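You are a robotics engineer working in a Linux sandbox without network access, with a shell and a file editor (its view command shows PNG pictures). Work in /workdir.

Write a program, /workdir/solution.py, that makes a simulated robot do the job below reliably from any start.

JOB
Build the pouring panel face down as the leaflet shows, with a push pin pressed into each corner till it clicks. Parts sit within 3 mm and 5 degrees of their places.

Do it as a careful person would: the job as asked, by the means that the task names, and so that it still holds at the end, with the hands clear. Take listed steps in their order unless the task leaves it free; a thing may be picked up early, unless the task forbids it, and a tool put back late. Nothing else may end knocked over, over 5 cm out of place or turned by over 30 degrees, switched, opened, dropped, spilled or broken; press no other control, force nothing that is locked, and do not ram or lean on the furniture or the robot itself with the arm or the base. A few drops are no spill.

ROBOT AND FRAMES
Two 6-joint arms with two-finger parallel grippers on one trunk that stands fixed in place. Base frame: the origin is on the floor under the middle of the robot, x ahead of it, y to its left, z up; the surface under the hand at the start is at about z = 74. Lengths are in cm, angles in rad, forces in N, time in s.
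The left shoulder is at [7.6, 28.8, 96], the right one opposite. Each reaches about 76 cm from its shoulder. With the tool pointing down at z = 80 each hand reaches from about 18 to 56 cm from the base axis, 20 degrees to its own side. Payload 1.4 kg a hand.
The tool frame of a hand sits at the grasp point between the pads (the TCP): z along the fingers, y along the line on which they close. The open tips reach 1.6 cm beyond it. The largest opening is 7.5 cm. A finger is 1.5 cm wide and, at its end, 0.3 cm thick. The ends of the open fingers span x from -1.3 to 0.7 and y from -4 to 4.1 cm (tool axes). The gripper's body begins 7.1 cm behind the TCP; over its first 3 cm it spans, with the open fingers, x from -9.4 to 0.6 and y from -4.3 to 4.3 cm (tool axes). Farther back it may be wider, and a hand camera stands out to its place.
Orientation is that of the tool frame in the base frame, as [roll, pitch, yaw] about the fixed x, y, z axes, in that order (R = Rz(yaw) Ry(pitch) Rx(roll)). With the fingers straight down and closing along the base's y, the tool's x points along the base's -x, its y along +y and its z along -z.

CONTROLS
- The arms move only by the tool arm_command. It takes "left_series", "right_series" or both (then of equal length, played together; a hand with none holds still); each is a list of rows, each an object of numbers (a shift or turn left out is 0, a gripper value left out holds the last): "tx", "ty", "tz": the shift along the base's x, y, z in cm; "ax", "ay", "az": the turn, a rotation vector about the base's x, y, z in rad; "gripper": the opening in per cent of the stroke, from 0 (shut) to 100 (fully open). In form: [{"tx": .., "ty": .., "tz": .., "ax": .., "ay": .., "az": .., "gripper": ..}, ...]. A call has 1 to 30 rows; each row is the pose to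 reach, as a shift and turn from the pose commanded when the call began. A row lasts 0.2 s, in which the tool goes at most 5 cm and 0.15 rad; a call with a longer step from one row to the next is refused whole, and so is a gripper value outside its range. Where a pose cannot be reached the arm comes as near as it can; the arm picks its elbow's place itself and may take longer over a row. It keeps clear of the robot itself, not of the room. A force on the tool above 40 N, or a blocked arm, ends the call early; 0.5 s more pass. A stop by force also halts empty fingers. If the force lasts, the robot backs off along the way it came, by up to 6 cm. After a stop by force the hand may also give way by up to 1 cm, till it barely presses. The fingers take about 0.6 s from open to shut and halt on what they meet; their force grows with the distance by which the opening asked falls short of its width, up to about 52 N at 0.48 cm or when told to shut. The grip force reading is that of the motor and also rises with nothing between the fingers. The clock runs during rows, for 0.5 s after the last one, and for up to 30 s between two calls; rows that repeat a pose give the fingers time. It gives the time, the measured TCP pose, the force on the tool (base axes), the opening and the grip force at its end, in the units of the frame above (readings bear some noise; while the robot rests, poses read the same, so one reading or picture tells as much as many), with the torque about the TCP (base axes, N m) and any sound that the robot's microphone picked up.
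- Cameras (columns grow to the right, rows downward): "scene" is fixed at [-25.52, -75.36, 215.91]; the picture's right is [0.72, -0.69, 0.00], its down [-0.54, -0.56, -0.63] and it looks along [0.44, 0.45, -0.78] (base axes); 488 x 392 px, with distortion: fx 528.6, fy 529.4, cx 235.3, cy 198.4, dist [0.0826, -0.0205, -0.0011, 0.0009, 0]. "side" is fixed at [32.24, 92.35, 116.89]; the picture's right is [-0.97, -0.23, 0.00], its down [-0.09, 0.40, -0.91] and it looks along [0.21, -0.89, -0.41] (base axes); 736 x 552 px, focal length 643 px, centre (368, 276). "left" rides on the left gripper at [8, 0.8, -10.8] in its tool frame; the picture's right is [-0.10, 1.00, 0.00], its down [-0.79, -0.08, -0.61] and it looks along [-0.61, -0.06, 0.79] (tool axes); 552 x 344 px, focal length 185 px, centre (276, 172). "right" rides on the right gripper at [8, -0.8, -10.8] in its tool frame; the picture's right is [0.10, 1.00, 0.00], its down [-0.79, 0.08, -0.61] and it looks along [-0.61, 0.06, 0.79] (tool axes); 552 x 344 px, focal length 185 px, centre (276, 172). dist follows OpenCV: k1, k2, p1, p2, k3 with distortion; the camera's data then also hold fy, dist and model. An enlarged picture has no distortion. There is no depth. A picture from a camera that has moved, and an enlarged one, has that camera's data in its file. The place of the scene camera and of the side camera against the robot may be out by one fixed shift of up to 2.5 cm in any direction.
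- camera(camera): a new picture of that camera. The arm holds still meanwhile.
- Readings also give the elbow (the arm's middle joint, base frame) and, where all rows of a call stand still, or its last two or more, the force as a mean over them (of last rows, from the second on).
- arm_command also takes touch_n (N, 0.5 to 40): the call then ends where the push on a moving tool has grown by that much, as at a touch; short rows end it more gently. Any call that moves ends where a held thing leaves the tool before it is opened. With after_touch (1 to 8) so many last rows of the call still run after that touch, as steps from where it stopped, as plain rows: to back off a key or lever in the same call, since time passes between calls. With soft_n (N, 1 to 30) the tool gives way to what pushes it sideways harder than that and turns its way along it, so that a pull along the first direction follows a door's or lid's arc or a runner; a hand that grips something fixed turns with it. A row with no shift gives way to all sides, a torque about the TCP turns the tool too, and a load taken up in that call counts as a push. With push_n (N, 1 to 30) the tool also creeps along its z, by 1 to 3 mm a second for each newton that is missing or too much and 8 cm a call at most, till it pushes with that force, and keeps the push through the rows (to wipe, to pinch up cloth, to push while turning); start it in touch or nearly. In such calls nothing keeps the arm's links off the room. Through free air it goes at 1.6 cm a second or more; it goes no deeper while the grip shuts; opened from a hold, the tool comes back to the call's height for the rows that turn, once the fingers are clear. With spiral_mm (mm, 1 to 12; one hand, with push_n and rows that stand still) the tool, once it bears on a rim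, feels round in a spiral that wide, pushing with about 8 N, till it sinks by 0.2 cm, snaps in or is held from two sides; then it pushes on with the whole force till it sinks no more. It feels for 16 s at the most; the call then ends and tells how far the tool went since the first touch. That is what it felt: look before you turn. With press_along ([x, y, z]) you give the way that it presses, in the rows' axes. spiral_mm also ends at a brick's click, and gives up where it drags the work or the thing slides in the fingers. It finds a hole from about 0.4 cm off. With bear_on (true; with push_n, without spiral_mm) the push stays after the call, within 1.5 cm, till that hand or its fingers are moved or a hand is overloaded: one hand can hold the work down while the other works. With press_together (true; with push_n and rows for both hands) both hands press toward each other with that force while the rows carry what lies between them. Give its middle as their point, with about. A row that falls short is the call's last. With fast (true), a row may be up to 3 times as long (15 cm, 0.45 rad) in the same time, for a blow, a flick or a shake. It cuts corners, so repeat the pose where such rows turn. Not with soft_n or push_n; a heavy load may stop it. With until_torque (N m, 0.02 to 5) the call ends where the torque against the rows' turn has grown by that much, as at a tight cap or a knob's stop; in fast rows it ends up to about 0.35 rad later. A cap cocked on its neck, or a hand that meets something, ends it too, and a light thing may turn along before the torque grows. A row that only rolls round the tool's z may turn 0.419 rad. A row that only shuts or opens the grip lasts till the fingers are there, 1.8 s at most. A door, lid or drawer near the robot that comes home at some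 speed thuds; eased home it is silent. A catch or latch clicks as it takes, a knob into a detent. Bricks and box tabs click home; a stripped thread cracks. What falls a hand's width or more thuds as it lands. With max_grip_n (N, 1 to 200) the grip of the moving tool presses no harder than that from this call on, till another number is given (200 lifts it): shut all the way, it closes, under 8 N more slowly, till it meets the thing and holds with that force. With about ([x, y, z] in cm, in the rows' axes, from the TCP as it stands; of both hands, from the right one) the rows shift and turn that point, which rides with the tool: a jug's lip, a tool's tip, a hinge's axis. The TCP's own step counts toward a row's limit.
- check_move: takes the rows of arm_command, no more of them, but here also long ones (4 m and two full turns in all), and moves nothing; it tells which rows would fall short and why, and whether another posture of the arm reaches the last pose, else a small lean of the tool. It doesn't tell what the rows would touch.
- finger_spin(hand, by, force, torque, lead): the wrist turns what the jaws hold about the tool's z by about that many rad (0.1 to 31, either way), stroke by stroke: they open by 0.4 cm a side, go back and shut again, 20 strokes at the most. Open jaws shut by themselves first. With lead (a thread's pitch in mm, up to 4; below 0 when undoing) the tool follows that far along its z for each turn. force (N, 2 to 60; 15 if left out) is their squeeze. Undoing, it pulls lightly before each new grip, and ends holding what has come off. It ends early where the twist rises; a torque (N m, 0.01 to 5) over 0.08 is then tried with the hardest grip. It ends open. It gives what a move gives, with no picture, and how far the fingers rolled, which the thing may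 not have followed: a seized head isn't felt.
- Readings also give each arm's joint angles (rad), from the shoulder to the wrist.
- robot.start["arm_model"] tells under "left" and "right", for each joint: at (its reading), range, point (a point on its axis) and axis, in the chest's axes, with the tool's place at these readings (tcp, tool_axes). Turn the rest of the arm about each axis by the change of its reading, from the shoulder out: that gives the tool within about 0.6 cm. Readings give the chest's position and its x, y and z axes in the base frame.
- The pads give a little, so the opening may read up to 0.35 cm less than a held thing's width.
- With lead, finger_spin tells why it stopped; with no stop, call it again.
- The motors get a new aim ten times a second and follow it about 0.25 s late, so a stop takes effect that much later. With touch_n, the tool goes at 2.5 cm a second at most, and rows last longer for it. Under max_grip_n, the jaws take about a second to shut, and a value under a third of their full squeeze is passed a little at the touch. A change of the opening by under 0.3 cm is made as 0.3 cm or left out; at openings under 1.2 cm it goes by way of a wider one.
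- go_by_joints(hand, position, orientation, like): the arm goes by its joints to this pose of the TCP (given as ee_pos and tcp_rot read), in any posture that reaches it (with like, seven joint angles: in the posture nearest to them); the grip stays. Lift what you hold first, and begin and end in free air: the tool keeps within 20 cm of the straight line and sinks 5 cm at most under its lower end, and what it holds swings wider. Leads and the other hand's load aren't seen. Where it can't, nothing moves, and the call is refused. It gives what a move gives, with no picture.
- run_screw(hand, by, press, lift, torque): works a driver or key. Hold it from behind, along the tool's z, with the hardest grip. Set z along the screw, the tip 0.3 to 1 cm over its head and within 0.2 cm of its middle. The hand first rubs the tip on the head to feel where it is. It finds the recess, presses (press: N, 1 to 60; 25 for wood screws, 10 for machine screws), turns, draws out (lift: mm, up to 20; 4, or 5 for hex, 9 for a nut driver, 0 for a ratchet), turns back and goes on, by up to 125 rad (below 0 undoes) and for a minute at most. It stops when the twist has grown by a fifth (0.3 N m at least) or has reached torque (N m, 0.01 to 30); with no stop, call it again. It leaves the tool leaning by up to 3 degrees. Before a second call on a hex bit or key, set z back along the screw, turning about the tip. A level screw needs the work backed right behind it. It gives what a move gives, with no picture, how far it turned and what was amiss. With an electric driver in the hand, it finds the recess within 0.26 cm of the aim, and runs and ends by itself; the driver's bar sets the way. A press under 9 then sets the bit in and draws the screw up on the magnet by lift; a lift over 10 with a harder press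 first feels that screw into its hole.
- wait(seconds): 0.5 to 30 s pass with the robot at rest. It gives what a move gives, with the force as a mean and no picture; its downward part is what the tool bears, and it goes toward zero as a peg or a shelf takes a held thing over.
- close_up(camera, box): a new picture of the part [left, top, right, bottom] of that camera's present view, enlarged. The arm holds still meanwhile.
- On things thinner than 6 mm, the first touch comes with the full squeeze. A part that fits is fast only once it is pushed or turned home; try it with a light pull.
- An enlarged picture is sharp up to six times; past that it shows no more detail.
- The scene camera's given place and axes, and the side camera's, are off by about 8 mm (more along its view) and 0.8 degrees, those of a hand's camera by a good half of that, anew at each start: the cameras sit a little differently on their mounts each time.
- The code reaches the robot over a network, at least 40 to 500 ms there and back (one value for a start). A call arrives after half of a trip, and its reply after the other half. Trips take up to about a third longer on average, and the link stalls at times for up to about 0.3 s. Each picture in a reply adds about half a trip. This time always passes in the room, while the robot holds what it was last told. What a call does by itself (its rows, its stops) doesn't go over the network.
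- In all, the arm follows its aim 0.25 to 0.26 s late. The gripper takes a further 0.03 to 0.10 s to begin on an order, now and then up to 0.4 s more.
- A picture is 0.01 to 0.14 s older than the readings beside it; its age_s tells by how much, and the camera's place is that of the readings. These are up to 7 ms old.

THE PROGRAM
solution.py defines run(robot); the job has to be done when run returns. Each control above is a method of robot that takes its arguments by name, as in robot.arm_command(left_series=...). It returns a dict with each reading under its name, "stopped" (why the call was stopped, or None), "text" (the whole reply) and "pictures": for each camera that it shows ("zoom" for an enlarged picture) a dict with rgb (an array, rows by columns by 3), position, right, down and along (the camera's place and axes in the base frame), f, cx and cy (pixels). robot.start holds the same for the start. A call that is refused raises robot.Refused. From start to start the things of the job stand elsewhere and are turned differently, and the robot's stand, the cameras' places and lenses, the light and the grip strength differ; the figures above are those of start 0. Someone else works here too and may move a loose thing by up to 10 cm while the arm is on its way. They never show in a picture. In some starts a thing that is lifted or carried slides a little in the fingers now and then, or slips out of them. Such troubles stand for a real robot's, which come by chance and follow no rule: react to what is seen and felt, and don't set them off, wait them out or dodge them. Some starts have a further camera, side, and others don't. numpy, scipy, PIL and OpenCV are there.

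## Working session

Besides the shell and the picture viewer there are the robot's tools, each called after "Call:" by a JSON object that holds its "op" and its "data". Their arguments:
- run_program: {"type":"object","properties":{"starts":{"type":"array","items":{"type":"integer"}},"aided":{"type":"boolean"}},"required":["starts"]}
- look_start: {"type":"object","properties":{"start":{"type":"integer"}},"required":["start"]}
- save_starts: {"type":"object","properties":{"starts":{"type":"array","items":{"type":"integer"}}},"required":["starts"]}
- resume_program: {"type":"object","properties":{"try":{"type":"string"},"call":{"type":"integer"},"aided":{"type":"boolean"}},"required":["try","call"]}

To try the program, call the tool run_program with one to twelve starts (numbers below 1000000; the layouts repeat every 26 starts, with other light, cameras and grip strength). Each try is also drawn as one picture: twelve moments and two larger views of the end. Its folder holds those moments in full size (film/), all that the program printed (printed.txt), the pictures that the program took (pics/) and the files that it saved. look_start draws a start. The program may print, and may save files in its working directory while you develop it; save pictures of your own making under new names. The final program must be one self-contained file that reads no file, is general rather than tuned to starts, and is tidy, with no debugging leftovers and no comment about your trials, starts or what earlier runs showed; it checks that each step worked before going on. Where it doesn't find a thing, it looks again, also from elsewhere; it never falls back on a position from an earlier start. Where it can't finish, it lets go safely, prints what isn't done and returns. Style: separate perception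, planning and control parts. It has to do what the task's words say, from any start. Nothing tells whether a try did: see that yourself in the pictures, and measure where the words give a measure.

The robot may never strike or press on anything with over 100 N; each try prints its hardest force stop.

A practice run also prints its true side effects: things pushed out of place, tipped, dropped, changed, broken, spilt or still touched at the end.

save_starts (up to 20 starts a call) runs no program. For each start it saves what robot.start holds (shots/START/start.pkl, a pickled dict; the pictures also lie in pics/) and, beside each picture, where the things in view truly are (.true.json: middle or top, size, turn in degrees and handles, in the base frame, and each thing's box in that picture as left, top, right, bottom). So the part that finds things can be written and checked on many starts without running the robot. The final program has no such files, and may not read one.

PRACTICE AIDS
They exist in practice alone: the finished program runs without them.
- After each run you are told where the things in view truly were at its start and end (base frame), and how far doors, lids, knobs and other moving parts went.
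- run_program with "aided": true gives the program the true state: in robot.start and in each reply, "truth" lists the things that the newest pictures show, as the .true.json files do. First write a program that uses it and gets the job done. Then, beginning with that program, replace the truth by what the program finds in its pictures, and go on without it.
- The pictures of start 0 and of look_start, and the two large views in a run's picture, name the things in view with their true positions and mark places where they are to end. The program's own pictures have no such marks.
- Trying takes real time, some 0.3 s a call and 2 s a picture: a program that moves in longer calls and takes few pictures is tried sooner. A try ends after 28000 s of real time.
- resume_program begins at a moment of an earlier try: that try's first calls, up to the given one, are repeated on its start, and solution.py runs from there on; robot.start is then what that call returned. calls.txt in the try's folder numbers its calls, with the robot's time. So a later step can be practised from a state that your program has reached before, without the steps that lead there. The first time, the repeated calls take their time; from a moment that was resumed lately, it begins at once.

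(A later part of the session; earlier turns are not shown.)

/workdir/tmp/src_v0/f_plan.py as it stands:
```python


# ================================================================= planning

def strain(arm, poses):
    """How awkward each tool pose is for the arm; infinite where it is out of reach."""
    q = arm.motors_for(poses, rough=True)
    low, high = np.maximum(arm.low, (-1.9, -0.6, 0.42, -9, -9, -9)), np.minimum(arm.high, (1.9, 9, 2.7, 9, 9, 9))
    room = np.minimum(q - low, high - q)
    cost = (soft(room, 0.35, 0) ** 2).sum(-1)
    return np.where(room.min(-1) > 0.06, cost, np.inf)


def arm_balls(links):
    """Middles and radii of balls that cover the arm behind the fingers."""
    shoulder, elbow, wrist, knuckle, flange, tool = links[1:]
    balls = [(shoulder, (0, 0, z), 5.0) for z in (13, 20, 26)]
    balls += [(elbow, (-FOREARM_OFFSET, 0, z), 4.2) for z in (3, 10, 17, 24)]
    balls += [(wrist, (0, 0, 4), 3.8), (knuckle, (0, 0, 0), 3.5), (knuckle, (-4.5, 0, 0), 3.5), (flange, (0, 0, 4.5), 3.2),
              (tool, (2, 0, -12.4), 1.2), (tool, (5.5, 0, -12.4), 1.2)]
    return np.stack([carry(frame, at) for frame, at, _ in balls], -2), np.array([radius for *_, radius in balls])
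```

```bash
cd /workdir && cat src/d_find.py src/e_kinematics.py
```

```text
CELL = 0.3
TABLE_GREY = 90     # the brightness to which pictures of the table are brought
LIKELY = 0.62


def level_pose(shape, x, y, level, yaw):
    """A thing lying at rest."""
    return lying_pin(x, y, level, yaw) if shape is PIN else flat_pose(x, y, level, yaw)


def whiteness(rgb):
    return soft(rgb.min(-1), 1.3 * TABLE_GREY, 1.6 * TABLE_GREY) * soft(np.ptp(rgb, axis=-1) / (rgb.max(-1) + 1), 0.3, 0.2)


def colour_of(shape, rgb):
    """How well each colour suits a shape."""
    suits = colour_kinds(rgb)[..., BLUE if shape is PIN else WOOD]
    return np.maximum(suits, whiteness(rgb)) if shape is LEAFLET else suits


def look_alikes(shape, things):
    """The things against which a shape does not stand out."""
    return [thing for thing in things if thing.shape is LEAFLET
            or (thing.shape is not MAT_SHAPE and (thing.shape is PIN) == (shape is PIN))]


@functools.lru_cache(maxsize=None)
def stencils(shape):
    """For a range of turns: the shape's footprint less a band around it; of the leaflet, only the front foot."""
    turns = {PIN: range(0, 180, 45), BLOCK: range(0, 90, 10), LEAFLET: range(-36, 37, 3)}.get(shape, range(-90, 90, 4))
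    corners = carry(level_pose(shape, 0, 0, 0, 0), np.vstack([c for c in shape.corners if np.ptp(c[:, 0]) > 0.3]))
    back = 2.4 if shape is LEAFLET else np.inf
    corners[:, 0] = np.minimum(corners[:, 0], back)
    found = []
    for yaw in np.array(turns) * DEG:
        outline = (corners @ rot_z(yaw).T)[:, 1::-1] / CELL
        half = np.ceil(np.abs(outline).max(0) + 2.2 / CELL).astype(int)
        inside = np.zeros(2 * half[::-1] + 1, np.uint8)
        cv2.fillConvexPoly(inside, cv2.convexHull(np.int32((outline + half) * 8)), 1, shift=3)
        away = cv2.distanceTransform(1 - inside, cv2.DIST_L2, 3) * CELL
        x, y = (np.indices(inside.shape) - half[::-1, None, None]) * CELL
        core = cv2.erode(inside, np.ones((3, 3)))
        band = (away > 0.6) & (away < 1.9) & (x * np.cos(yaw) + y * np.sin(yaw) < back)
        found.append((yaw, np.float32(core / core.sum() - band / band.sum())))
    return found


class Chart:
    """A picture redrawn as a map, as if all that it shows lay at one level."""

    def __init__(self, view, level):
        self.view = view
        xs, ys = np.arange(12, 92, CELL), np.arange(-65, 80, CELL)
        self.places = np.stack(np.meshgrid(xs, ys, [level], indexing='ij'), -1)[:, :, 0]
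        self.pixels, depth = view.project(self.places)
        steep = angle_between(view.camera.pose[:3, 3] - self.places, UP) < 66 * DEG
        self.shown = view.inside(self.pixels, 2) & (depth > 2) & steep
        self.rgb = view.colours(self.pixels)

    def seen(self, hiding):
        mask = cv2.dilate(self.view.cover(self.view.camera.bodies() + hiding), np.ones((3, 3)))
        return self.shown & (cv2.remap(mask, np.float32(self.pixels), None, cv2.INTER_NEAREST) == 0)

    def table_colour(self):
        """The table is the commonest of the dull colours below the camera."""
        rgb = self.rgb[self.seen([]) & (self.places[..., 0] > 25)]
        vivid = np.ptp(rgb, axis=1) / (rgb.sum(1) + 20)
        return np.median(rgb[vivid < np.quantile(vivid, 0.4)], axis=0)

    def peaks(self, shape, hiding, least=0.52):
        """The places where the map looks like the shape, best first: (score, x, y, yaw)."""
        suits = np.float32(np.where(self.seen(hiding), colour_of(shape, self.rgb), 0.35))
        rows, columns = np.nonzero(suits > 0.6)
        if not len(rows):
            return []
        window = tuple(slice(max(k.min() - 20, 0), k.max() + 20) for k in (rows, columns))
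        scores = np.array([cv2.filter2D(suits[window], -1, stencil) for _, stencil in stencils(shape)])
        best = scores.max(0)
        found = []
        for row, column in np.argwhere((best > least) & (best == cv2.dilate(best, np.ones((15, 15))))):
            yaw = stencils(shape)[scores[:, row, column].argmax()][0]
            found.append((best[row, column], *self.places[window][row, column, :2], yaw))
        return sorted(found, reverse=True)


def overlay(view, bodies, things, slack):
    """Shifts each body on its level to where its outline best covers its colour; tells how well each does."""
    small = view.shrunk(3)
    hidden = small.cover(view.camera.bodies() + look_alikes(bodies[0].shape, things))
    suits = np.where(hidden, np.float32(0.5), colour_of(bodies[0].shape, small.image * small.gain))
    scores = []
    for body in bodies:
        pixel, depth = small.project(body.middle)
        scale = small.focal / max(depth, 8)
        inside = small.cover([body])
        band = cv2.dilate(inside, np.ones((2 * int(0.3 * scale) + 3,) * 2)) - inside
        pad = int(slack * scale) + 1
        stencil = np.float32(inside / max(inside.sum(), 1) - band / max(band.sum(), 1))
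        score = cv2.matchTemplate(np.pad(suits, pad, constant_values=0.5), stencil, cv2.TM_CCORR)
        _, best, _, shift = cv2.minMaxLoc(score)
        body.pose = shifted(body.pose, small.on_level(pixel + shift - pad, body.middle[2]) - body.middle)
        scores.append(best)
    return np.array(scores)


def likeness(fit, body):
    """How well a fitted body explains the pictures, scaled to the contrast of its edges; holes count for a third."""
    share, count = fit.support(body)
    holes = fit.holes & (fit.owner == fit.fitted.index(body))
    share = share if holes.sum() < 6 else (2 * share + fit.agree[holes].mean()) / 3
    return share * soft(count, 10, 30) * {PIN: 1.55, BLOCK: 1.2, RACK: 0.82}.get(body.shape, 1)


def guesses_at(shape, x, y, level, yaw):
    """Groups of near guesses at a thing whose footprint is known, one group for each way that it may face."""
    if shape is PIN:
        turns = np.arange(0, 360, 15).reshape(4, 6)
    else:
        turns = np.add.outer((0, 90, 180, 270), (-6, 0, 6)) if shape is BLOCK else [(-2, 0, 2)]
    return [[Body(shape, level_pose(shape, x, y, level, yaw + turn * DEG)) for turn in group] for group in turns]


def best_match(view, things, groups, slack):
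    """Of groups of guesses at a thing that lies at rest, the likest one, fitted, and its likeness."""
    best, scores = [], []
    for group in groups:
        overlay(view, group, things, slack)
        body = group[overlay(view, group, things, 0.6).argmax()]
        doubt = spread(0.25, 0.15, 0.12, 0.1) if body.shape is PIN else spread(0.4, 0.05, 0.12, 0.006)
        best.append(body)
        scores.append(likeness(align([view], things + [body], {body: doubt}, 0.5), body))
    DEBUG('match', view, [best[np.argmax(scores)]], things, [(b.shape.name, s) for b, s in zip(best, scores)])
    body = best[np.argmax(scores)]
    if body.shape is PIN:
        body.pose = rolled(body.pose, np.cross(UP, body.pose[:3, 2]))
    return body, max(scores)


def unhidden(view, body, things):
    """The share of a body that is in the picture with nothing before it."""
    points, eye = carry(body.pose, body.shape.skin[::4]), view.camera.pose[:3, 3]
    pixels, depth = view.project(points)
    others = view.camera.bodies() + [thing for thing in things if thing is not body]
    return np.mean(view.inside(pixels) & (depth > 2) & (cast_all(others, eye, points - eye)[0] > 0.93))


def scan(hand, scene, shapes):
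    """Adds the things of these shapes that the hand now sees to the scene; gives places that want another look."""
    level = TABLE_Z + 1.2
    chart = Chart(hand.look(), level)
    eye = chart.view.camera.pose[:3, 3]
    leads = sorted(((*peak, shape) for shape in shapes for peak in chart.peaks(shape, look_alikes(shape, scene.things))),
                   key=lambda lead: -lead[0])
    unsure = []
    while leads:
        promise, x, y, yaw, shape = leads[0]
        first = Body(shape, level_pose(shape, x, y, TABLE_Z, yaw))
        rivals = [lead for lead in leads if (lead[4] is PIN) == (shape is PIN)
                  and first.clearance(np.array([[*lead[1:3], level]]), 1.0) < 1.0]
        leads = [lead for lead in leads if lead not in rivals]
        if unhidden(chart.view, first, scene.things) < 0.8:
            unsure += [first] * (promise > 0.62)
            continue
        groups = []
        for _, x, y, yaw, shape in {lead[4]: lead for lead in reversed(rivals)}.values():
            spots = eye + np.outer(np.linspace(0.8, 1.01, 40), [x, y, level] - eye)
            floor = scene.level(spots, hand.load)
            k = np.argmax(spots[:, 2] < floor + 1.25)
            groups += guesses_at(shape, *spots[k, :2], floor[k], yaw)
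        view = hand.look(np.vstack([group[0].corners() for group in groups]), margin=1.5)
        body, score = best_match(view, scene.things, groups, 1.5 if first.shape in (PIN, BLOCK) else 4.0)
        if score > LIKELY and unhidden(view, body, scene.things) > 0.93 and scene.clearance(body.middle[None]) > 0.3:
            scene.things.append(body)
        elif promise > 0.7 or score > 0.5:
            unsure.append(first)
    return unsure


def find_leaflet(view, scene):
    """Finds the leaflet's front foot, then slides the leaflet along it till its sides fit."""
    for _, x, y, yaw in Chart(view, TABLE_Z).peaks(LEAFLET, [scene.panel], 0.6)[:4]:
        guesses = [Body(LEAFLET, flat_pose(x, y, TABLE_Z, yaw) @ flat_pose(0, along, 0)) for along in range(-14, 15, 2)]
        fits = [align([view], scene.things + [body], {body: lying(1.0, 0.03)}, 1.5).support() for body in guesses]
        (share, _), leaflet = max(zip(fits, guesses), key=lambda pair: pair[0][0] * pair[0][1])
        board = view.cover([leaflet]) > view.cover(view.camera.bodies())
        DEBUG('match', view, [leaflet], scene.things, [('le', share), ('w', whiteness(view.image * view.gain)[board].mean())])
        if share > 0.6 and whiteness(view.image * view.gain)[board].mean() > 0.22:
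            return leaflet
    return None


# =============================================================== kinematics

SHOULDER_OUT, UPPER_ARM, FOREARM, FOREARM_OFFSET, WRIST = 2.0, 26.4, 24.5, 6.0, 7.4
WRIST_TO_TCP = np.array([4.4, 0.0, 16.63])
STIFFNESS = np.array([80, 80, 75, 10, 10, 10])     # of the motors, in N m / rad
LINK_MASSES = ((1, (0, 0, 13), 1.2), (2, (-5, 0, 12), 1.0), (3, (0, 0, 5), 0.45), (4, (0, 0, 3), 0.35),
               (5, (0, 0, 8), 0.7))

# What the motors' readings leave out, each with its usual size and its spread.
ZERO, BASE, SAG, PLAY, MOUNT = slice(0, 6), slice(6, 12), slice(12, 16), 16, slice(17, 23)
ERROR_MEAN = np.r_[np.zeros(10), -DEG, 0, np.array([0.05, 0.05, 0.55, 1.1, 0.15]) * DEG, np.zeros(6)]
ERROR_SPREAD = np.r_[np.array([0.5, 0.6, 0.6, 3, 3, 3]) * DEG, 1.2, 0.8, 0.5, np.array([0.3, 0.6, 0.6]) * DEG,
                     np.array([0.03, 0.07, 0.12, 0.35, 0.03]) * DEG, 0.4, 0.4, 0.5, np.full(3, 0.4 * DEG)]


def read_pose(reply, name):
    return make_pose(Rotation.from_euler('xyz', reply[name + '_tcp_rot']).as_matrix(), reply[name + '_ee_pos'])


def tool_pose(at, yaw=0.0, lean=0.0):
    """Fingers down and the camera behind them, facing yaw; lean swings the fingers that way."""
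    return make_pose(rot_z(yaw) @ rot_y(-lean) @ np.diag([-1.0, 1.0, -1.0]), at)


class Arm:
    """One arm: as its motors see it (frames, solve), and as it truly stands (links, tool, motors_for)."""

    def __init__(self, name, start):
        model = start['arm_model'][name]
        self.name = name
        self.side = -1 if name == 'left' else 1
        self.low, self.high = np.delete(model['range'], 2, axis=0).T
        self.root = np.array(start['chest position']) + [*model['point'][0][:2], model['point'][1][2]]
        self.errors = ERROR_MEAN.copy()
        self.nominal_mount = inverse(read_pose(start, name)) @ picture_pose(start['pictures'][name])

    def frames(self, angles):
        q = np.moveaxis(angles, -1, 0)
        steps = (make_pose(rot_z(self.side * q[0]), self.root),
                 make_pose(rot_y(q[1]), (SHOULDER_OUT, 0, 0)),
                 make_pose(rot_y(q[2]), (0, 0, UPPER_ARM)),
                 make_pose(rot_y(q[3]), (-FOREARM_OFFSET, 0, FOREARM)),
                 make_pose(rot_x(self.side * (q[4] - np.pi / 2)), (0, 0, WRIST)),
                 make_pose(rot_z(self.side * q[5])),
                 make_pose(at=WRIST_TO_TCP))
        return list(itertools.accumulate(steps, np.matmul))

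    def solve(self, pose):
        """The joint angles for a tool pose, elbow up; beyond its length the arm is stretched straight."""
        wrist = pose[..., :3, 3] - pose[..., :3, :3] @ WRIST_TO_TCP - self.root
        heading = np.arctan2(wrist[..., 1], wrist[..., 0])
        local = rot_z(-heading) @ pose[..., :3, :3]
        pitch = np.arctan2(local[..., 0, 2], local[..., 2, 2]) % (2 * np.pi)
        swing = -np.arcsin(np.clip(local[..., 1, 2], -1, 1))
        roll = yaw_of(rot_x(-swing) @ rot_y(-pitch) @ local)
        out = norm(wrist[..., :2]) - SHOULDER_OUT - WRIST * np.sin(pitch)
        up = wrist[..., 2] - WRIST * np.cos(pitch)
        forearm = np.hypot(FOREARM, FOREARM_OFFSET)
        cosine = np.clip((out ** 2 + up ** 2 - UPPER_ARM ** 2 - forearm ** 2) / (2 * UPPER_ARM * forearm), -1, 1)
        bend = np.arccos(cosine)
        shoulder = np.arctan2(out, up) - np.arctan2(forearm * np.sin(bend), UPPER_ARM + forearm * cosine)
        elbow = bend + np.arctan2(FOREARM_OFFSET, FOREARM)
        return np.stack([self.side * heading, shoulder, elbow, pitch - shoulder - elbow,
                         np.pi / 2 + self.side * swing, self.side * roll], -1)

    def slack(self, q, errors):
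        """How far the links stand from the motors' angles."""
        frames = self.frames(q)
        slack = errors[ZERO] + np.zeros_like(q)
        for joint, give in zip((1, 2, 3, 4), errors[SAG]):
            axis = frames[4][..., :3, 0] * self.side if joint == 4 else frames[0][..., :3, 1]
            lever = sum(mass * (carry(frames[link], at) - frames[joint][..., :3, 3])
                        for link, at, mass in LINK_MASSES if link >= joint)
            slack[..., joint] += give * 0.098 * (lever[..., 0] * axis[..., 1] - lever[..., 1] * axis[..., 0])
        return slack

    def base_error(self, errors):
        return nudged(make_pose(at=self.root), errors[BASE]) @ make_pose(at=-self.root)

    def links(self, q, play=0.0, errors=None):
        """The true frames; play, from -1 to 1, tells on which side the first joint's gear bears."""
        errors = self.errors if errors is None else errors
        angles = q + self.slack(q, errors)
        angles[..., 0] -= play * errors[PLAY]
        base = self.base_error(errors)
        return [base @ frame for frame in self.frames(angles)]

    def tool(self, q, play=0.0):
        return self.links(q, play)[-1]

    def mount(self, errors=None):
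        """The camera's pose in the tool frame."""
        return nudged(self.nominal_mount, (self.errors if errors is None else errors)[MOUNT])

    def motors_for(self, pose, rough=False):
        angles = self.solve(inverse(self.base_error(self.errors)) @ pose)
        q = angles - self.errors[ZERO]
        return q if rough else angles - self.slack(q, self.errors)

    def lag_for(self, q, force, point):
        """How far the motors must aim beyond q for a point of the tool to push with that force."""
        slope = (carry(self.frames(q + 1e-4 * np.eye(6))[-1], point) - carry(self.frames(q)[-1], point)) / 1e-4
        return slope @ force / 100 * (1 / STIFFNESS + np.r_[0, self.errors[SAG], 0])


class Calibration:
    """Learns an arm's errors from how its camera saw the panel; with anchored, the panel's place is known."""

    SIGHTING_DOUBT = spread(0.06, 0.002)

    def __init__(self, arm, panel, anchored):
        self.arm, self.panel = arm, panel
        self.mean = np.r_[ERROR_MEAN, panel.pose[:2, 3], yaw_of(panel.pose)]
        self.spread = np.r_[ERROR_SPREAD, np.array([6, 6, 0.2]) * (1e-4 if anchored else 1)]
        self.state = np.zeros(len(self.mean))
        self.covariance = np.eye(len(self.mean))
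        self.sightings = []

    def unpack(self, state):
        *errors, x, y, yaw = self.mean + self.spread * state
        return np.array(errors), flat_pose(x, y, PANEL_Z, yaw)

    def predict(self, state, q, play):
        errors, panel = self.unpack(state)
        return inverse(panel) @ self.arm.links(q, play, errors)[-1] @ self.arm.mount(errors)

    def doubt(self, q):
        """The covariance of the camera's pose against the panel at these joint angles."""
        trials = np.array([self.predict(self.state + step, q, 0.0) for step in 1e-3 * np.eye(len(self.state))])
        slope = step_between(self.panel.pose @ self.predict(self.state, q, 0.0), self.panel.pose @ trials) / 1e-3
        return np.einsum('a...i,ab,b...j->...ij', slope, self.covariance, slope, optimize=True)

    def add(self, q, play, camera, doubt):
        weight = np.linalg.cholesky(np.linalg.inv(doubt + self.SIGHTING_DOUBT))
        self.sightings.append((q, play, inverse(self.panel.pose) @ camera, weight))
        qs, plays, seen, weights = map(np.array, zip(*self.sightings))

        def misses(state):
            steps = step_between(self.panel.pose @ self.predict(state, qs, plays), self.panel.pose @ seen)
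            scaled = (steps[:, None] @ weights)[:, 0]
            return np.r_[(scaled / (1 + (scaled ** 2).sum(1, keepdims=True) / 100) ** 0.25).ravel(), state]

        best = least_squares(misses, self.state, method='lm', xtol=1e-3, ftol=1e-3)
        self.state, self.covariance = best.x, np.linalg.inv(best.jac.T @ best.jac)
        self.arm.errors, self.panel.pose = self.unpack(self.state)
        self.misfit = norm(best.fun[:6 * len(qs)].reshape(-1, 6))
```

```bash
cd /workdir && cat src/f_plan.py
```

```text
# ================================================================= planning

def strain(arm, q):
    """How awkward each set of joint angles is; infinite where the arm can't take it."""
    low, high = np.maximum(arm.low, (-1.9, -0.6, 0.36, -9, -9, -9)), np.minimum(arm.high, (1.9, 9, 2.7, 9, 9, 9))
    room = np.minimum(q - low, high - q)
    return np.where(room.min(-1) > 0.06, (soft(room, 0.35, 0) ** 2).sum(-1), np.inf)


def outline(hand, gap=None):
    """Points all over the hand and its load, in the tool frame."""
    points = hand_shape(round(hand.gap if gap is None else gap, 1), hand.arm.side).skin
    return points if hand.load is None else np.vstack([points, carry(hand.load.local, hand.load.shape.skin)])


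def route(scene, hand, goal, gap=None):
    """Joint angles to pass through on a clear way to the goal, or None."""
    arm, points = hand.arm, outline(hand, gap)

    def room(tool):
        return scene.clearance(carry(tool, points), hand.load)

    def drawn_back(q, back, up):
        pose = arm.frames(q)[-1]
        via = arm.solve(shifted(pose, up * UP - back * unit((pose[:3, 3] - arm.root) * (1, 1, 0))))
        return np.clip(via, arm.low + 0.05, arm.high - 0.05)

    def clear(path):
        tools = arm.tool(np.vstack([np.linspace(a, b, 60) for a, b in zip(path, path[1:])]))
        steps = step_between(tools[:-1], tools[1:])
        gone = np.r_[0, np.cumsum(norm(steps[:, :3]) + 15 * norm(steps[:, 3:]))]
        margins = np.minimum(1.3, np.minimum(first + 0.3 * gone, last + 0.3 * (gone[-1] - gone)) - 0.6)
        samples = np.random.default_rng(0).permutation(np.unique(gone // 1.5, return_index=True)[1])
        return all(room(tools[k]) > margins[k] for k in samples)

    first, last = room(arm.tool(hand.q)), room(arm.tool(goal))
    for back, up in ((0, 0), (0, 4), (0, 8), (6, 8), (-6, 10), (12, 12), (0, 18), (16, 18)):
        path = [hand.q, drawn_back(hand.q, back, up), drawn_back(goal, back, up), goal] if up else [hand.q, goal]
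        if clear(path):
            return path[1:]
    return None


class Lookouts:
    """Poses all over one arm's range from which its camera can look at the table."""

    def __init__(self, hand):
        self.hand = hand
        draw = functools.partial(np.random.default_rng(0).uniform, size=4000)
        heading, out = hand.arm.side * draw(-0.8, 1.3), draw(20, 56)
        at = np.c_[hand.arm.root[:2] + out[:, None] * np.c_[np.cos(heading), np.sin(heading)], draw(82, 110)]
        tools = tool_pose(at, heading + draw(-2, 2), draw(-38, 55) * DEG) @ make_pose(rot_x(draw(-0.25, 0.25)))
        q = hand.arm.solve(tools)
        self.q = q[strain(hand.arm, q) < 0.6]

    def sight(self, points):
        """How well each point is seen from each lookout, from 0 to 1."""
        lens = View(self.hand.lens, self.hand.camera())
        free = cv2.dilate(lens.cover(self.hand.in_view(lens.camera)), np.ones((13, 13))) == 0
        free[:8] = free[-8:] = free[:, :8] = free[:, -8:] = False
        cameras = self.hand.arm.tool(self.q) @ self.hand.arm.mount()
        local = carry(inverse(cameras), points)
        pixels = local[..., :2] / np.maximum(local[..., 2:], 1e-3) * lens.focal + lens.centre
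        column, row = np.moveaxis(np.clip(pixels, 0, lens.size - 1).astype(int), -1, 0)
        far = norm(local)
        steep = (cameras[:, None, 2, 3] - points[:, 2]) / far
        return free[row, column] * soft(steep, 0.42, 0.72) * soft(far, 75, 42)

    def best(self, scene, merit):
        """The best lookout that the arm has a clear way to: its index and that way."""
        points = outline(self.hand)
        for k in np.argsort(-merit)[:np.sum(merit > 0)]:
            if scene.clearance(carry(self.hand.arm.tool(self.q[k]), points), self.hand.load) > 1.5:
                path = route(scene, self.hand, self.q[k])
                if path is not None:
                    return k, path
        raise Trouble('there is no place to look from')


HOVER = 5.5
RELAY_COST = 2.5


class Grasp:
    """A tool pose in a part's frame, the opening to come with, and whether it will do for mounting the part."""

    def __init__(self, pose, opening, cost, final=True):
        self.pose, self.opening, self.cost, self.final = pose, opening, cost, final


def pads_on(point, yaw, lean, depth):
    """The tool pose whose pads hold a point, with the lowest corner of their tips that far below it."""
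    rot = tool_pose((0, 0, 0), yaw, lean)[:3, :3]
    tip, inward = rot @ (0.14, 0, FINGER_TIP), rot @ (-0.2, 0, -0.98)
    lowest = min((rot @ (x, 0, FINGER_TIP))[2] for x in (0.73, -0.45))
    return make_pose(rot, point - tip - inward * (lowest + depth - tip[2]) / inward[2])


def bar_grasps(shape):
    """To mount a bar it is held near one end, so that the camera sees that end's hole and its dowel."""
    hole = shape.bounds[1][0] - BAR_HALF_WIDTH
    return [Grasp(flat_pose(0, 0, 0, flip) @ pads_on((along - hole, 0, 1.0), 0, lean * DEG, 0.7), 4.2,
                  (lean - 8) ** 2 / 2500 + 0.04 * abs(along - 7.5), along < 8)
            for flip in (0, np.pi) for along in (4.5, 6, 7.5, hole) for lean in range(-25, 46, 10)]


def block_grasps():
    """The plate lies on the bars at the end, so the tips may hardly reach below it."""
    return [Grasp(pads_on((0, 0, 1.65), side * np.pi / 2, lean * DEG, 0.45), FULL_GAP, (lean - 5) ** 2 / 2500)
            for side in range(4) for lean in range(-25, 46, 10)]


def pin_grasps():
    """A lying pin is taken by its head, with the tool leaning so far that it can then hold the pin upright."""
    pin = lying_pin(0, 0, 0, 0)
    final = {(0, -38): 0.1, (0, -35): 0.0, (0, -30): 0.2, (180, 45): 1.0}
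    ways = {(yaw, lean): (lean - 5) ** 2 / 5000 for yaw in (0, 180) for lean in range(-25, 46, 10)} | final
    return [Grasp(inverse(pin) @ pads_on(carry(pin, PIN_HEAD), yaw * DEG, lean * DEG, 0.75), 4.0, cost, (yaw, lean) in final)
            for (yaw, lean), cost in ways.items()]


GRASPS = {LONG_BAR: bar_grasps(LONG_BAR), SHORT_BAR: bar_grasps(SHORT_BAR), BLOCK: block_grasps(), PIN: pin_grasps()}
WIDTHS = {LONG_BAR: 2 * BAR_HALF_WIDTH, SHORT_BAR: 2 * BAR_HALF_WIDTH, BLOCK: 2 * BLOCK_HALF, PIN: 2.0}

# For each seat, in the panel's frame, the poses that are equally right there.
SEATS = {LONG_BAR: [flat_pose(x, 0, 0, np.array([-0.5, 0.5]) * np.pi) for x in DOWELS[:2, 0]],
         SHORT_BAR: [flat_pose(0, y, 0, np.array([0, np.pi])) for y in DOWELS[1:3, 1]],
         BLOCK: [flat_pose(*DOWELS[k], DOWEL_HEIGHT, np.array([np.pi + k * np.pi / 2])) @ make_pose(at=-BLOCK_HOLE)
                 for k in range(4)],
         PIN: [flat_pose(x, y, DOWEL_HEIGHT, np.arange(0, 360, 10) * DEG) for x, y in DOWELS]}


def free_seats(scene, shape):
    taken = [part.local[:3, 3] for part in scene.parts(shape) if part.base is scene.panel]
    return [seat for seat in SEATS[shape] if all(norm(seat[0, :3, 3] - place) > 3 for place in taken)]


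def backed(tool, by):
    """The tool pose drawn up by so much, within the plane of its pads."""
    across = tool[..., :3, 1]
    return shifted(tool, by * unit(UP - across * across[..., 2:]))


def effort(arm, tools):
    """The strain of working at each tool pose, and of coming to it from above."""
    return np.maximum(*(strain(arm, arm.motors_for(backed(tools, by), rough=True)) for by in (0, HOVER)))


def hand_fits(scene, arm, tool, opening, part):
    """Whether the open hand is clear there and on its way down; the tips may come down to a surface."""
    skin = hand_shape(opening, arm.side).skin
    tips = skin[:, 2] > -1.25
    return all(scene.clearance(carry(backed(tool, up), skin[~tips]), part) > 0.55
               and scene.clearance(carry(backed(tool, up + 0.55), skin[tips]), part) > 0.25 for up in (0, 1.5, 3.5))


def leeway(part):
    """Poses a little off a part's own, for which a grasp still takes it, and what they cost."""
    if part.shape is PIN:
        roll, turn = grid((0, -6, 6, -12, 12), (0, -10, 10, -20, 20))
        about, rot = PIN_HEAD, rot_x(turn * DEG) @ rot_z(roll * DEG)
        cost, lift = np.abs(roll) / 10 + np.abs(turn) / 20, 0.02 * np.abs(roll)
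    elif part.shape is BLOCK:
        turn = np.array([0, -8, 8, -15, 15])
        about, rot, cost, lift = np.zeros(3), rot_z(turn * DEG), np.abs(turn) / 12, 0 * turn
    else:
        roll = np.array([0, -6, 6, -12, 12])
        about, rot, cost, lift = UP, rot_x(roll * DEG), np.abs(roll) / 10, 0.035 * np.abs(roll)
    return raised(part.pose @ make_pose(rot, about) @ make_pose(at=-about), lift), cost


def relay_spots(scene, part):
    """Poses in which a part might be laid down: between the other things, where the table surely is."""
    x, y = grid(np.arange(20, 68, 3.5), np.arange(-50, 62, 3.5))
    places = np.c_[x, y, np.full(len(x), TABLE_Z)]
    places[:, 2] = scene.level(places, part)
    hull = ConvexHull(scene.extent).equations
    inside = (places[:, :2] @ hull[:, :2].T + hull[:, 2]).max(1) < -2.5
    flat = (places[:, 2] < TABLE_Z + 0.05) | (np.abs(places[:, 2] - scene.panel.pose[2, 3]) < 0.05)
    x, y, level = places[inside & flat].T
    spot, yaw = grid(np.arange(len(x)), np.arange(0, 360, 24) * DEG)
    return level_pose(part.shape, x[spot], y[spot], level[spot], yaw)


def spot_is_free(scene, part, pose):
    """Whether a part would have level room all round at a pose."""
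    low, high = part.shape.bounds
    x, y = grid(*(np.linspace(a - 1.8, b + 1.8, int(b - a) + 5) for a, b in zip(low[::2 if part.shape is PIN else 1][:2], high[::2 if part.shape is PIN else 1][:2])))
    around = carry(pose, np.c_[x, 0 * x, y] if part.shape is PIN else np.c_[x, y, 0 * x])
    return np.ptp(scene.level(around, part)) < 0.1


Move = collections.namedtuple('Move', 'cost part hand grasp take put seat')


class Planner:
    """Finds the cheapest way for a part to a seat, laying it down to take it anew up to twice on the way."""

    def __init__(self, scene, hands):
        self.scene, self.hands = scene, hands
        self.failures = collections.Counter()     # by (hand, grasp)

    def plan(self, part, seats, relays=2):
        """The first move of that way, or None."""
        scene = self.scene
        pairs = [(hand, grasp) for hand in self.hands for grasp in GRASPS[part.shape]]
        starts, start_cost = leeway(part)
        held = part.base in self.hands
        if held:
            pairs.append((part.base, Grasp(inverse(part.local), pairs[0][1].opening, 0.0, self.can_mount(part))))
            starts, start_cost = starts[:1], start_cost[:1]
        seats = np.vstack(seats)
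        goals = scene.panel.pose @ seats
        poses = np.vstack([starts, goals] + [relay_spots(scene, part)] * (relays > 0))
        begin, end, spots = np.split(np.arange(len(poses)), np.cumsum([len(starts), len(goals)]))
        cost = np.array([effort(hand.arm, poses @ grasp.pose) + (grasp.cost + self.failures[hand, grasp]) / 2
                         for hand, grasp in pairs])
        cost[:, begin] += start_cost
        cost[:, end] += 0.1 * (PANEL_HALF[0] - (goals - scene.panel.pose)[:, 0, 3])
        cost[:, spots] += 0.004 * norm(poses[spots, :2, 3] - scene.panel.pose[:2, 3])
        cost[np.ix_([not grasp.final for _, grasp in pairs], end)] = np.inf
        if held:
            cost[:, 0] = np.r_[np.full(len(pairs) - 1, np.inf), 0]
        checked = {(len(pairs) - 1, 0)} if held else set()
        for _ in range(1500):
            total, chain = self.cheapest(cost, begin, end, spots, relays)
            if not np.isfinite(total):
                return None
            for pair, pose in [step for step in chain if step not in checked]:
                hand, grasp = pairs[pair]
                if pose >= len(starts) + len(goals) and not spot_is_free(scene, part, poses[pose]):
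                    cost[:, pose] = np.inf
                elif not hand_fits(scene, hand.arm, poses[pose] @ grasp.pose, grasp.opening, part):
                    cost[pair, pose] = np.inf
                else:
                    checked.add((pair, pose))
                    continue
                break
            else:
                (pair, first), (_, second) = chain[:2]
                hand, grasp = pairs[pair]
                seat = seats[second - len(starts)] if len(chain) == 2 else None
                return Move(total, part, hand, grasp, poses[first] @ grasp.pose, poses[second], seat)
        return None

    @staticmethod
    def can_mount(part):
        """Whether a part is held much as by one of the grasps for mounting it."""
        steps = step_between(inverse(part.local), np.array([grasp.pose for grasp in GRASPS[part.shape] if grasp.final]))
        return bool(np.any((norm(steps[:, :3]) < 1.6) & (norm(steps[:, 3:]) < 0.45)))

    @staticmethod
    def cheapest(cost, begin, end, spots, relays):
        """The cheapest chain of (pair, pose) through the table of costs, and its total."""
        arrive, leave, between = cost[:, begin].min(1), cost[:, end].min(1), cost[:, spots]
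        layers, totals = [], [arrive + leave]
        for _ in range(relays):
            laid = arrive[:, None] + between
            taken = laid.min(0) + RELAY_COST + between
            layers.append((laid, taken))
            arrive = taken.min(1)
            totals.append(arrive + leave)
        count, pair = np.unravel_index(np.argmin(totals), np.shape(totals))
        chain = [(pair, end[cost[pair, end].argmin()])]
        for laid, taken in reversed(layers[:count]):
            spot = taken[pair].argmin()
            chain.append((pair, spots[spot]))
            pair = laid[:, spot].argmin()
            chain.append((pair, spots[spot]))
        chain.append((pair, begin[cost[pair, begin].argmin()]))
        return np.min(totals), chain[::-1]

    def next_move(self, parts, seats):
        """The cheapest first move of any of these parts."""
        for relays in (0, 2):
            moves = [move for move in (self.plan(part, seats, relays) for part in parts) if move]
            if moves and (relays or min(move.cost for move in moves) < 2 * RELAY_COST):
                return min(moves, key=lambda move: move.cost)
        return None

    def press_pose(self, pin, busy):
        """The hand and the tool pose to press a standing pin home: pads on its head, tips over its flange."""
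        yaw, lean = grid(np.arange(0, 360, 10) * DEG, np.arange(0, 36, 5) * DEG)
        tools = tool_pose(pin.pose[:3, 3] + 0.6 * UP, yaw, lean) @ make_pose(at=-PRESS_POINT)
        options = []
        for hand in self.hands:
            costs = effort(hand.arm, tools) + lean + 0.7 * (hand is not busy)
            for k in np.flatnonzero(np.isfinite(costs)):
                q = hand.arm.motors_for(tools[k])
                lag = hand.arm.lag_for(q, -PRESS_FORCE * UP, PRESS_POINT)
                options.append((costs[k] + strain(hand.arm, q + lag) + 40 * lag[3:] @ lag[3:], hand, tools[k]))
        for cost, hand, tool in sorted(options, key=lambda option: option[0]):
            if np.isfinite(cost) and hand_fits(self.scene, hand.arm, tool, 4.0, pin):
                return hand, tool
        return None, None


PRESS_POINT = np.array([0.6, 0, FINGER_TIP])
PRESS_FORCE = 26.0
```

```bash
cd /workdir && cat src/g_control.py src/h_survey.py; cat dev/exp_rec.py; cat dev/build.py; ls dev runs
```

```text
# ================================================================== control

class Hand:
    """Moves one arm and its fingers, and takes pictures with its camera."""

    ROW_KEYS = ('tx', 'ty', 'tz', 'ax', 'ay', 'az')

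    def __init__(self, robot, name):
        self.robot, self.name = robot, name
        self.arm = Arm(name, robot.start)
        self.q = self.aim = self.goal = self.arm.solve(read_pose(robot.start, name))
        self.play = 0.0
        self.gain = 1.0
        self.load = None
        self.heard = ''
        self.note(robot.start)
        picture = robot.start['pictures'][name]
        self.lens = dict(picture, rgb=np.zeros_like(picture['rgb']))

    def listen(self, reply):
        self.heard += str(reply.get('heard') or '')
        return reply

    def note(self, reply):
        q = self.arm.solve(read_pose(reply, self.name))
        self.play = float(np.clip(self.play + (q[0] - self.q[0]) / self.arm.errors[PLAY], -1, 1))
        self.q, self.reply = q, self.listen(reply)
        self.gap = reply[self.name + '_finger_gap']
        self.pose = self.arm.tool(q, self.play)

    def send(self, aims, gap=None, **options):
        """Plays one row for each set of joint angles."""
        for begin in range(0, len(aims), 30):
            chunk = np.array(aims[begin:begin + 30])
            steps = step_between(self.arm.frames(self.aim)[-1], self.arm.frames(chunk)[-1])
            rows = [dict(zip(self.ROW_KEYS, map(float, step))) for step in steps]
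            if gap is not None:
                rows[0]['gripper'] = float(np.clip(100 * gap / FULL_GAP, 0, 100))
            self.note(self.robot.arm_command(**{self.name + '_series': rows}, **options))
            self.aim = chunk[-1]
            if self.reply['stopped']:
                self.aim = self.goal = self.q
                raise Trouble(f'the {self.name} arm was stopped: {self.reply["stopped"]}')

    def follow(self, path, pace=1.0, rest=2, keep_trim=False, **options):
        """Runs along joint angles, easing in and out. The trim is what the aim needs beyond the goal."""
        trim = (self.aim - self.goal) * keep_trim
        corners = np.vstack([self.aim, np.array(path) + trim])
        fine = np.vstack([np.linspace(a, b, 12, endpoint=False) for a, b in zip(corners, corners[1:])] + [corners[-1]])
        poses = self.arm.frames(fine)[-1]
        steps = step_between(poses[:-1], poses[1:])
        effort = np.max([norm(steps[:, :3]) / 4, norm(steps[:, 3:]) / 0.12, np.abs(np.diff(fine, axis=0)).max(1) / 0.12], 0)
        done = np.r_[0, np.cumsum(effort / pace + 1e-9)]
        count = int(done[-1]) + 1 + 2 * (done[-1] > 1.5)
        speed = np.minimum(np.minimum(np.arange(count), np.arange(count)[::-1]) + 1, 3)
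        times = np.r_[np.cumsum(speed) / speed.sum(), np.ones(rest)] * done[-1]
        self.goal = np.array(path[-1])
        self.send(np.array([np.interp(times, done, joint) for joint in fine.T]).T, **options)

    def travel(self, path, **options):
        """Follows a path through free air, and makes sure that it has got there."""
        for _ in range(3):
            self.follow(path, **options)
            if np.abs(self.q - self.goal).max() < 0.035:
                return
            self.aim, path = self.q, path[-1:]
        raise Trouble(f'the {self.name} arm does not get where it should')

    def slide(self, pose, pace=0.4, keep_trim=True, **options):
        """Takes the tool straight to a pose."""
        start = self.arm.tool(self.goal)
        step = step_between(start, pose)
        count = int(max(norm(step[:3]), norm(step[3:]) * 10)) + 1
        poses = np.array([nudged(start, step * (k + 1) / count) for k in range(count)])
        self.follow(self.arm.motors_for(poses), pace, keep_trim=keep_trim, **options)

    def miss(self, pose, points):
        """Where points of the tool frame are, less where they would be at pose."""
        return carry(self.pose, points) - carry(pose, points)

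    def settle(self, pose, points=((0, 0, 0),), within=0.08, tries=6):
        """Makes up for the joints' friction, till the points are that near their places."""
        self.goal = self.arm.motors_for(pose)
        for _ in range(tries):
            if norm(self.miss(pose, points) * (1, 1, 0.6)).max() < within:
                return True
            error = self.goal - self.q
            error[0] += self.play * self.arm.errors[PLAY]
            self.send([self.aim + np.clip(0.6 * error, -0.02, 0.02)] * 3)
        return False

    def grip(self, gap, force=200):
        self.send([self.aim] * 4, gap=gap, max_grip_n=force)

    def camera(self):
        mount = self.arm.mount()
        return Camera(self.pose @ mount, [(hand_shape(round(self.gap + 0.1, 1), self.arm.side), inverse(mount))])

    def in_view(self, camera):
        return camera.bodies() + [self.load] * (self.load is not None)

    def look(self, points=None, camera=None, margin=1.0):
        """A picture; with points, enlarged to the part of the view that holds them and a margin."""
        camera = camera or self.camera()
        if points is None:
            return View(self.listen(self.robot.camera(camera=self.name))['pictures'][self.name], camera, self.gain)
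        whole = View(self.lens, camera)
        pixels, depth = whole.project(np.atleast_2d(points))
        pixels = np.clip(pixels, 0, whole.size)
        low, high = pixels.min(0), pixels.max(0)
        share = np.clip(((high - low + 2 * margin * whole.focal / max(depth.min(), 8)) / whole.size).max(), 1 / 6, 1)
        corner = np.clip((low + high - share * whole.size) / 2, 0, (1 - share) * whole.size)
        box = [int(v) for v in (*corner, *(corner + share * whole.size))]
        return View(self.listen(self.robot.close_up(camera=self.name, box=box))['pictures']['zoom'], camera, self.gain)


class Robot:
    """Both hands at one scene; while one works, the other waits at the side."""

    def __init__(self, robot, scene):
        self.scene = scene
        self.hands = [Hand(robot, name) for name in ('right', 'left')]
        self.lookouts = {hand: Lookouts(hand) for hand in self.hands}
        self.out = list(self.hands)

    def park(self, keep=None):
        for hand in [hand for hand in self.out if hand is not keep]:
            side = hand.arm.side
            self.go(hand, hand.arm.solve(tool_pose((24, -52 * side, 100), -0.9 * side)))
            self.out.remove(hand)

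    def use(self, hand):
        self.park(keep=hand)
        self.out = [hand]

    def go(self, hand, q, gap=None):
        path = route(self.scene, hand, q, gap)
        if path is None:
            raise Trouble(f'the {hand.name} hand has no clear way')
        hand.travel(path, gap=gap)

    def visit(self, hand, merit):
        """Takes the hand to its best lookout."""
        self.use(hand)
        index, path = self.lookouts[hand].best(self.scene, merit)
        hand.travel(path)
        return index


class Survey:
    """Finds the panel, calibrates both arms on it, and finds the other things."""

    SIGHTINGS = 10

    def __init__(self, robot):
        self.robot, self.scene = robot, robot.scene

    def overview(self, hand, middle):
        """A high view of the table around a place, which also gives the camera's colour cast."""
        lookouts = self.robot.lookouts[hand]
        x, y = grid(np.linspace(-15, 15, 7), np.linspace(-24, 24, 7))
        high = hand.arm.tool(lookouts.q)[:, 2, 3] > 94
        self.robot.visit(hand, high * lookouts.sight(np.c_[x + middle[0], y + middle[1], 0 * x + PANEL_Z]).sum(1))
        view = hand.look()
        colour = Chart(view, TABLE_Z).table_colour()
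        hand.gain = view.gain = np.float32(view.gain * TABLE_GREY / colour)
        return view

    def find_panel(self, hand):
        for middle in ((45, 8), (38, -6), (45, 22), (55, 0)):
            chart = Chart(self.overview(hand, middle), PANEL_Z)
            for _, x, y, yaw in chart.peaks(PANEL, [])[:2]:
                panel = Body(PANEL, flat_pose(x, y, PANEL_Z, yaw))
                if self.sight(hand, Calibration(hand.arm, panel, anchored=False), [panel]):
                    return panel
        raise Trouble('the panel is not to be seen')

    def sight(self, hand, calibration, things):
        """Measures where the camera is against the panel, and learns from it."""
        panel, doubt = calibration.panel, calibration.doubt(hand.q) + spread(0.15, 0.005)
        slack = float(np.clip(2 * np.sqrt(np.trace(doubt[:3, :3]) + 400 * np.trace(doubt[3:, 3:])), 0.8, 5))
        view = hand.look(panel.corners(), margin=slack)
        fit = align([view], things, {view.camera: doubt}, slack, [panel])
        share, count = fit.support()
        DEBUG('sight', view, [panel], things, share, count, slack)
        if share > 0.4 and count > 60:
            calibration.add(hand.q, hand.play, view.camera.pose, fit.doubt(view.camera))
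        return share > 0.4 and count > 60

    def calibrate(self, hand, anchored):
        panel = self.scene.panel
        calibration = Calibration(hand.arm, panel, anchored)
        lookouts = self.robot.lookouts[hand]
        marks = carry(panel.pose, np.c_[np.vstack([DOWELS, (DOWELS + np.roll(DOWELS, 1, 0)) / 2]), np.ones(8)])
        fresh = (lookouts.sight(marks) > 0.15).sum(1) >= 7
        for _ in range(2 * self.SIGHTINGS):
            self.sight(hand, calibration, self.scene.things)
            if len(calibration.sightings) == self.SIGHTINGS:
                return
            news = np.linalg.slogdet(np.eye(6) + calibration.doubt(lookouts.q) @ np.linalg.inv(spread(0.1, 0.004)))[1]
            fresh &= np.abs(lookouts.q - hand.q).max(1) > 0.25
            self.robot.visit(hand, news * fresh)
        raise Trouble(f'the {hand.name} camera does not make out the panel')
from xp import *
import traceback
def dbg(tag,view,fitted,scene,*a):
    LOG.append(f'{a[0]:.2f}/{a[1]:.0f}/{a[2]:.1f}'); show(view,fitted,scene,LOG[-1])
LOG=[]; sol.DEBUG=dbg
def run(robot):
  rec=dict(views=[])
  try:
    t0=time.time(); scene=Scene(); R=Robot(robot,scene); S=Survey(R); right,left=R.hands
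    ceiling=Body(block_of('c',10,100,-80,90,70,79.5)); scene.guards.append(ceiling)
    panel=scene.panel=S.find_panel(right); mat=Body(MAT_SHAPE,raised(panel.pose,TABLE_Z-PANEL_Z)); mat.ride_on(panel); scene.things+=[panel,mat]
    wall=Body(block_of('w',16,60,-30,30,-2,30),panel.pose); scene.guards.append(wall)
    def wide(h,tiles=True):
        cam=h.camera(); e=dict(hand=h.name,pose=cam.pose,riders=[(round(h.gap+.1,1),h.arm.side,cam.riders[0][1])],gain=h.gain,pic=robot.camera(camera=h.name)['pictures'][h.name],tiles=[])
        if tiles:
            for j in range(3):
                for i in range(3): e['tiles'].append(robot.close_up(camera=h.name,box=[184*i,[0,114,229][j],184*(i+1),[0,114,229][j]+115])['pictures']['zoom'])
        rec['views'].append(e)
    wide(right,False)
    S.calibrate(right,False); S.overview(left,panel.pose[:2,3]); wide(left,False); S.calibrate(left,True); mat.ride_on(None)
    print('cal',round(time.time()-t0),'s panel',panel.pose[:3,3],round(yaw_of(panel.pose)/DEG,2),' '.join(LOG))
    rec.update(panel=panel.pose,arms={h.name:h.arm for h in R.hands},start=robot.start)
    x,y=grid(np.arange(20,84,4.),np.arange(-56,57,4.)+panel.pose[1,3]); cells=np.c_[x,y,0*x+75]; cells=cells[(scene.level(cells)<74.1)&(x>panel.pose[0,3]-22)&((x<panel.pose[0,3]+25)|(abs(y-panel.pose[1,3])>21))]
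    need=np.ones(len(cells))
    for h in (left,right):
        sight=R.lookouts[h].sight(cells); mine=(cells[:,1]-panel.pose[1,3])*h.arm.side<0
        for k in range(3):
            i=R.visit(h,sight@(need*mine)); need*=1-.9*sight[i]; wide(h,k<2); print(h.name,h.pose[:3,3],need[mine].mean().round(2),end='; ')
    R.park()
  except Exception: traceback.print_exc(file=sys.stdout)
  finally: save(cols=6); pickle.dump(rec,open('rec.pkl','wb'))
import glob,sys,re
src=''.join(open(f).read() for f in sorted(glob.glob('/workdir/src/*.py')))
open('/workdir/dev/sol.py','w').write(src+'\n\ndef DEBUG(*args):\n    pass\n')
if len(sys.argv)>1:
    if sys.argv[1]=='final': open('/workdir/solution.py','w').write(re.sub(r'(?m)^ *DEBUG\(.*\n','',src))
    else: open('/workdir/solution.py','w').write(f'import os; os.environ["OMP_NUM_THREADS"]=os.environ["OPENBLAS_NUM_THREADS"]="1"\nimport sys; sys.path.insert(0,"/workdir/dev")\nfrom {sys.argv[1]} import run\n')
dev:
__pycache__
build.py
calfull.py
dims.py
errmodel.py
exp_cal.py
exp_dims.py
exp_pin.py
exp_pin2.py
exp_pin3.py
exp_port.py
exp_press.py
exp_rec.py
exp_servo.py
fitcal.py
k0.py
layouts.py
mont.py
plansim.py
recs.py
sol.py
viz.py
xp.py

runs:
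002_start1
004_start1
005_start0
006_start0
006_start1
006_start8
007_start0
008_start1
009_start1
010_start1
011_start1
012_start1
013_start1
014_start1
015_start1
016_start0
017_start0
018_start32
018_start39
018_start43
018_start46
018_start50
```

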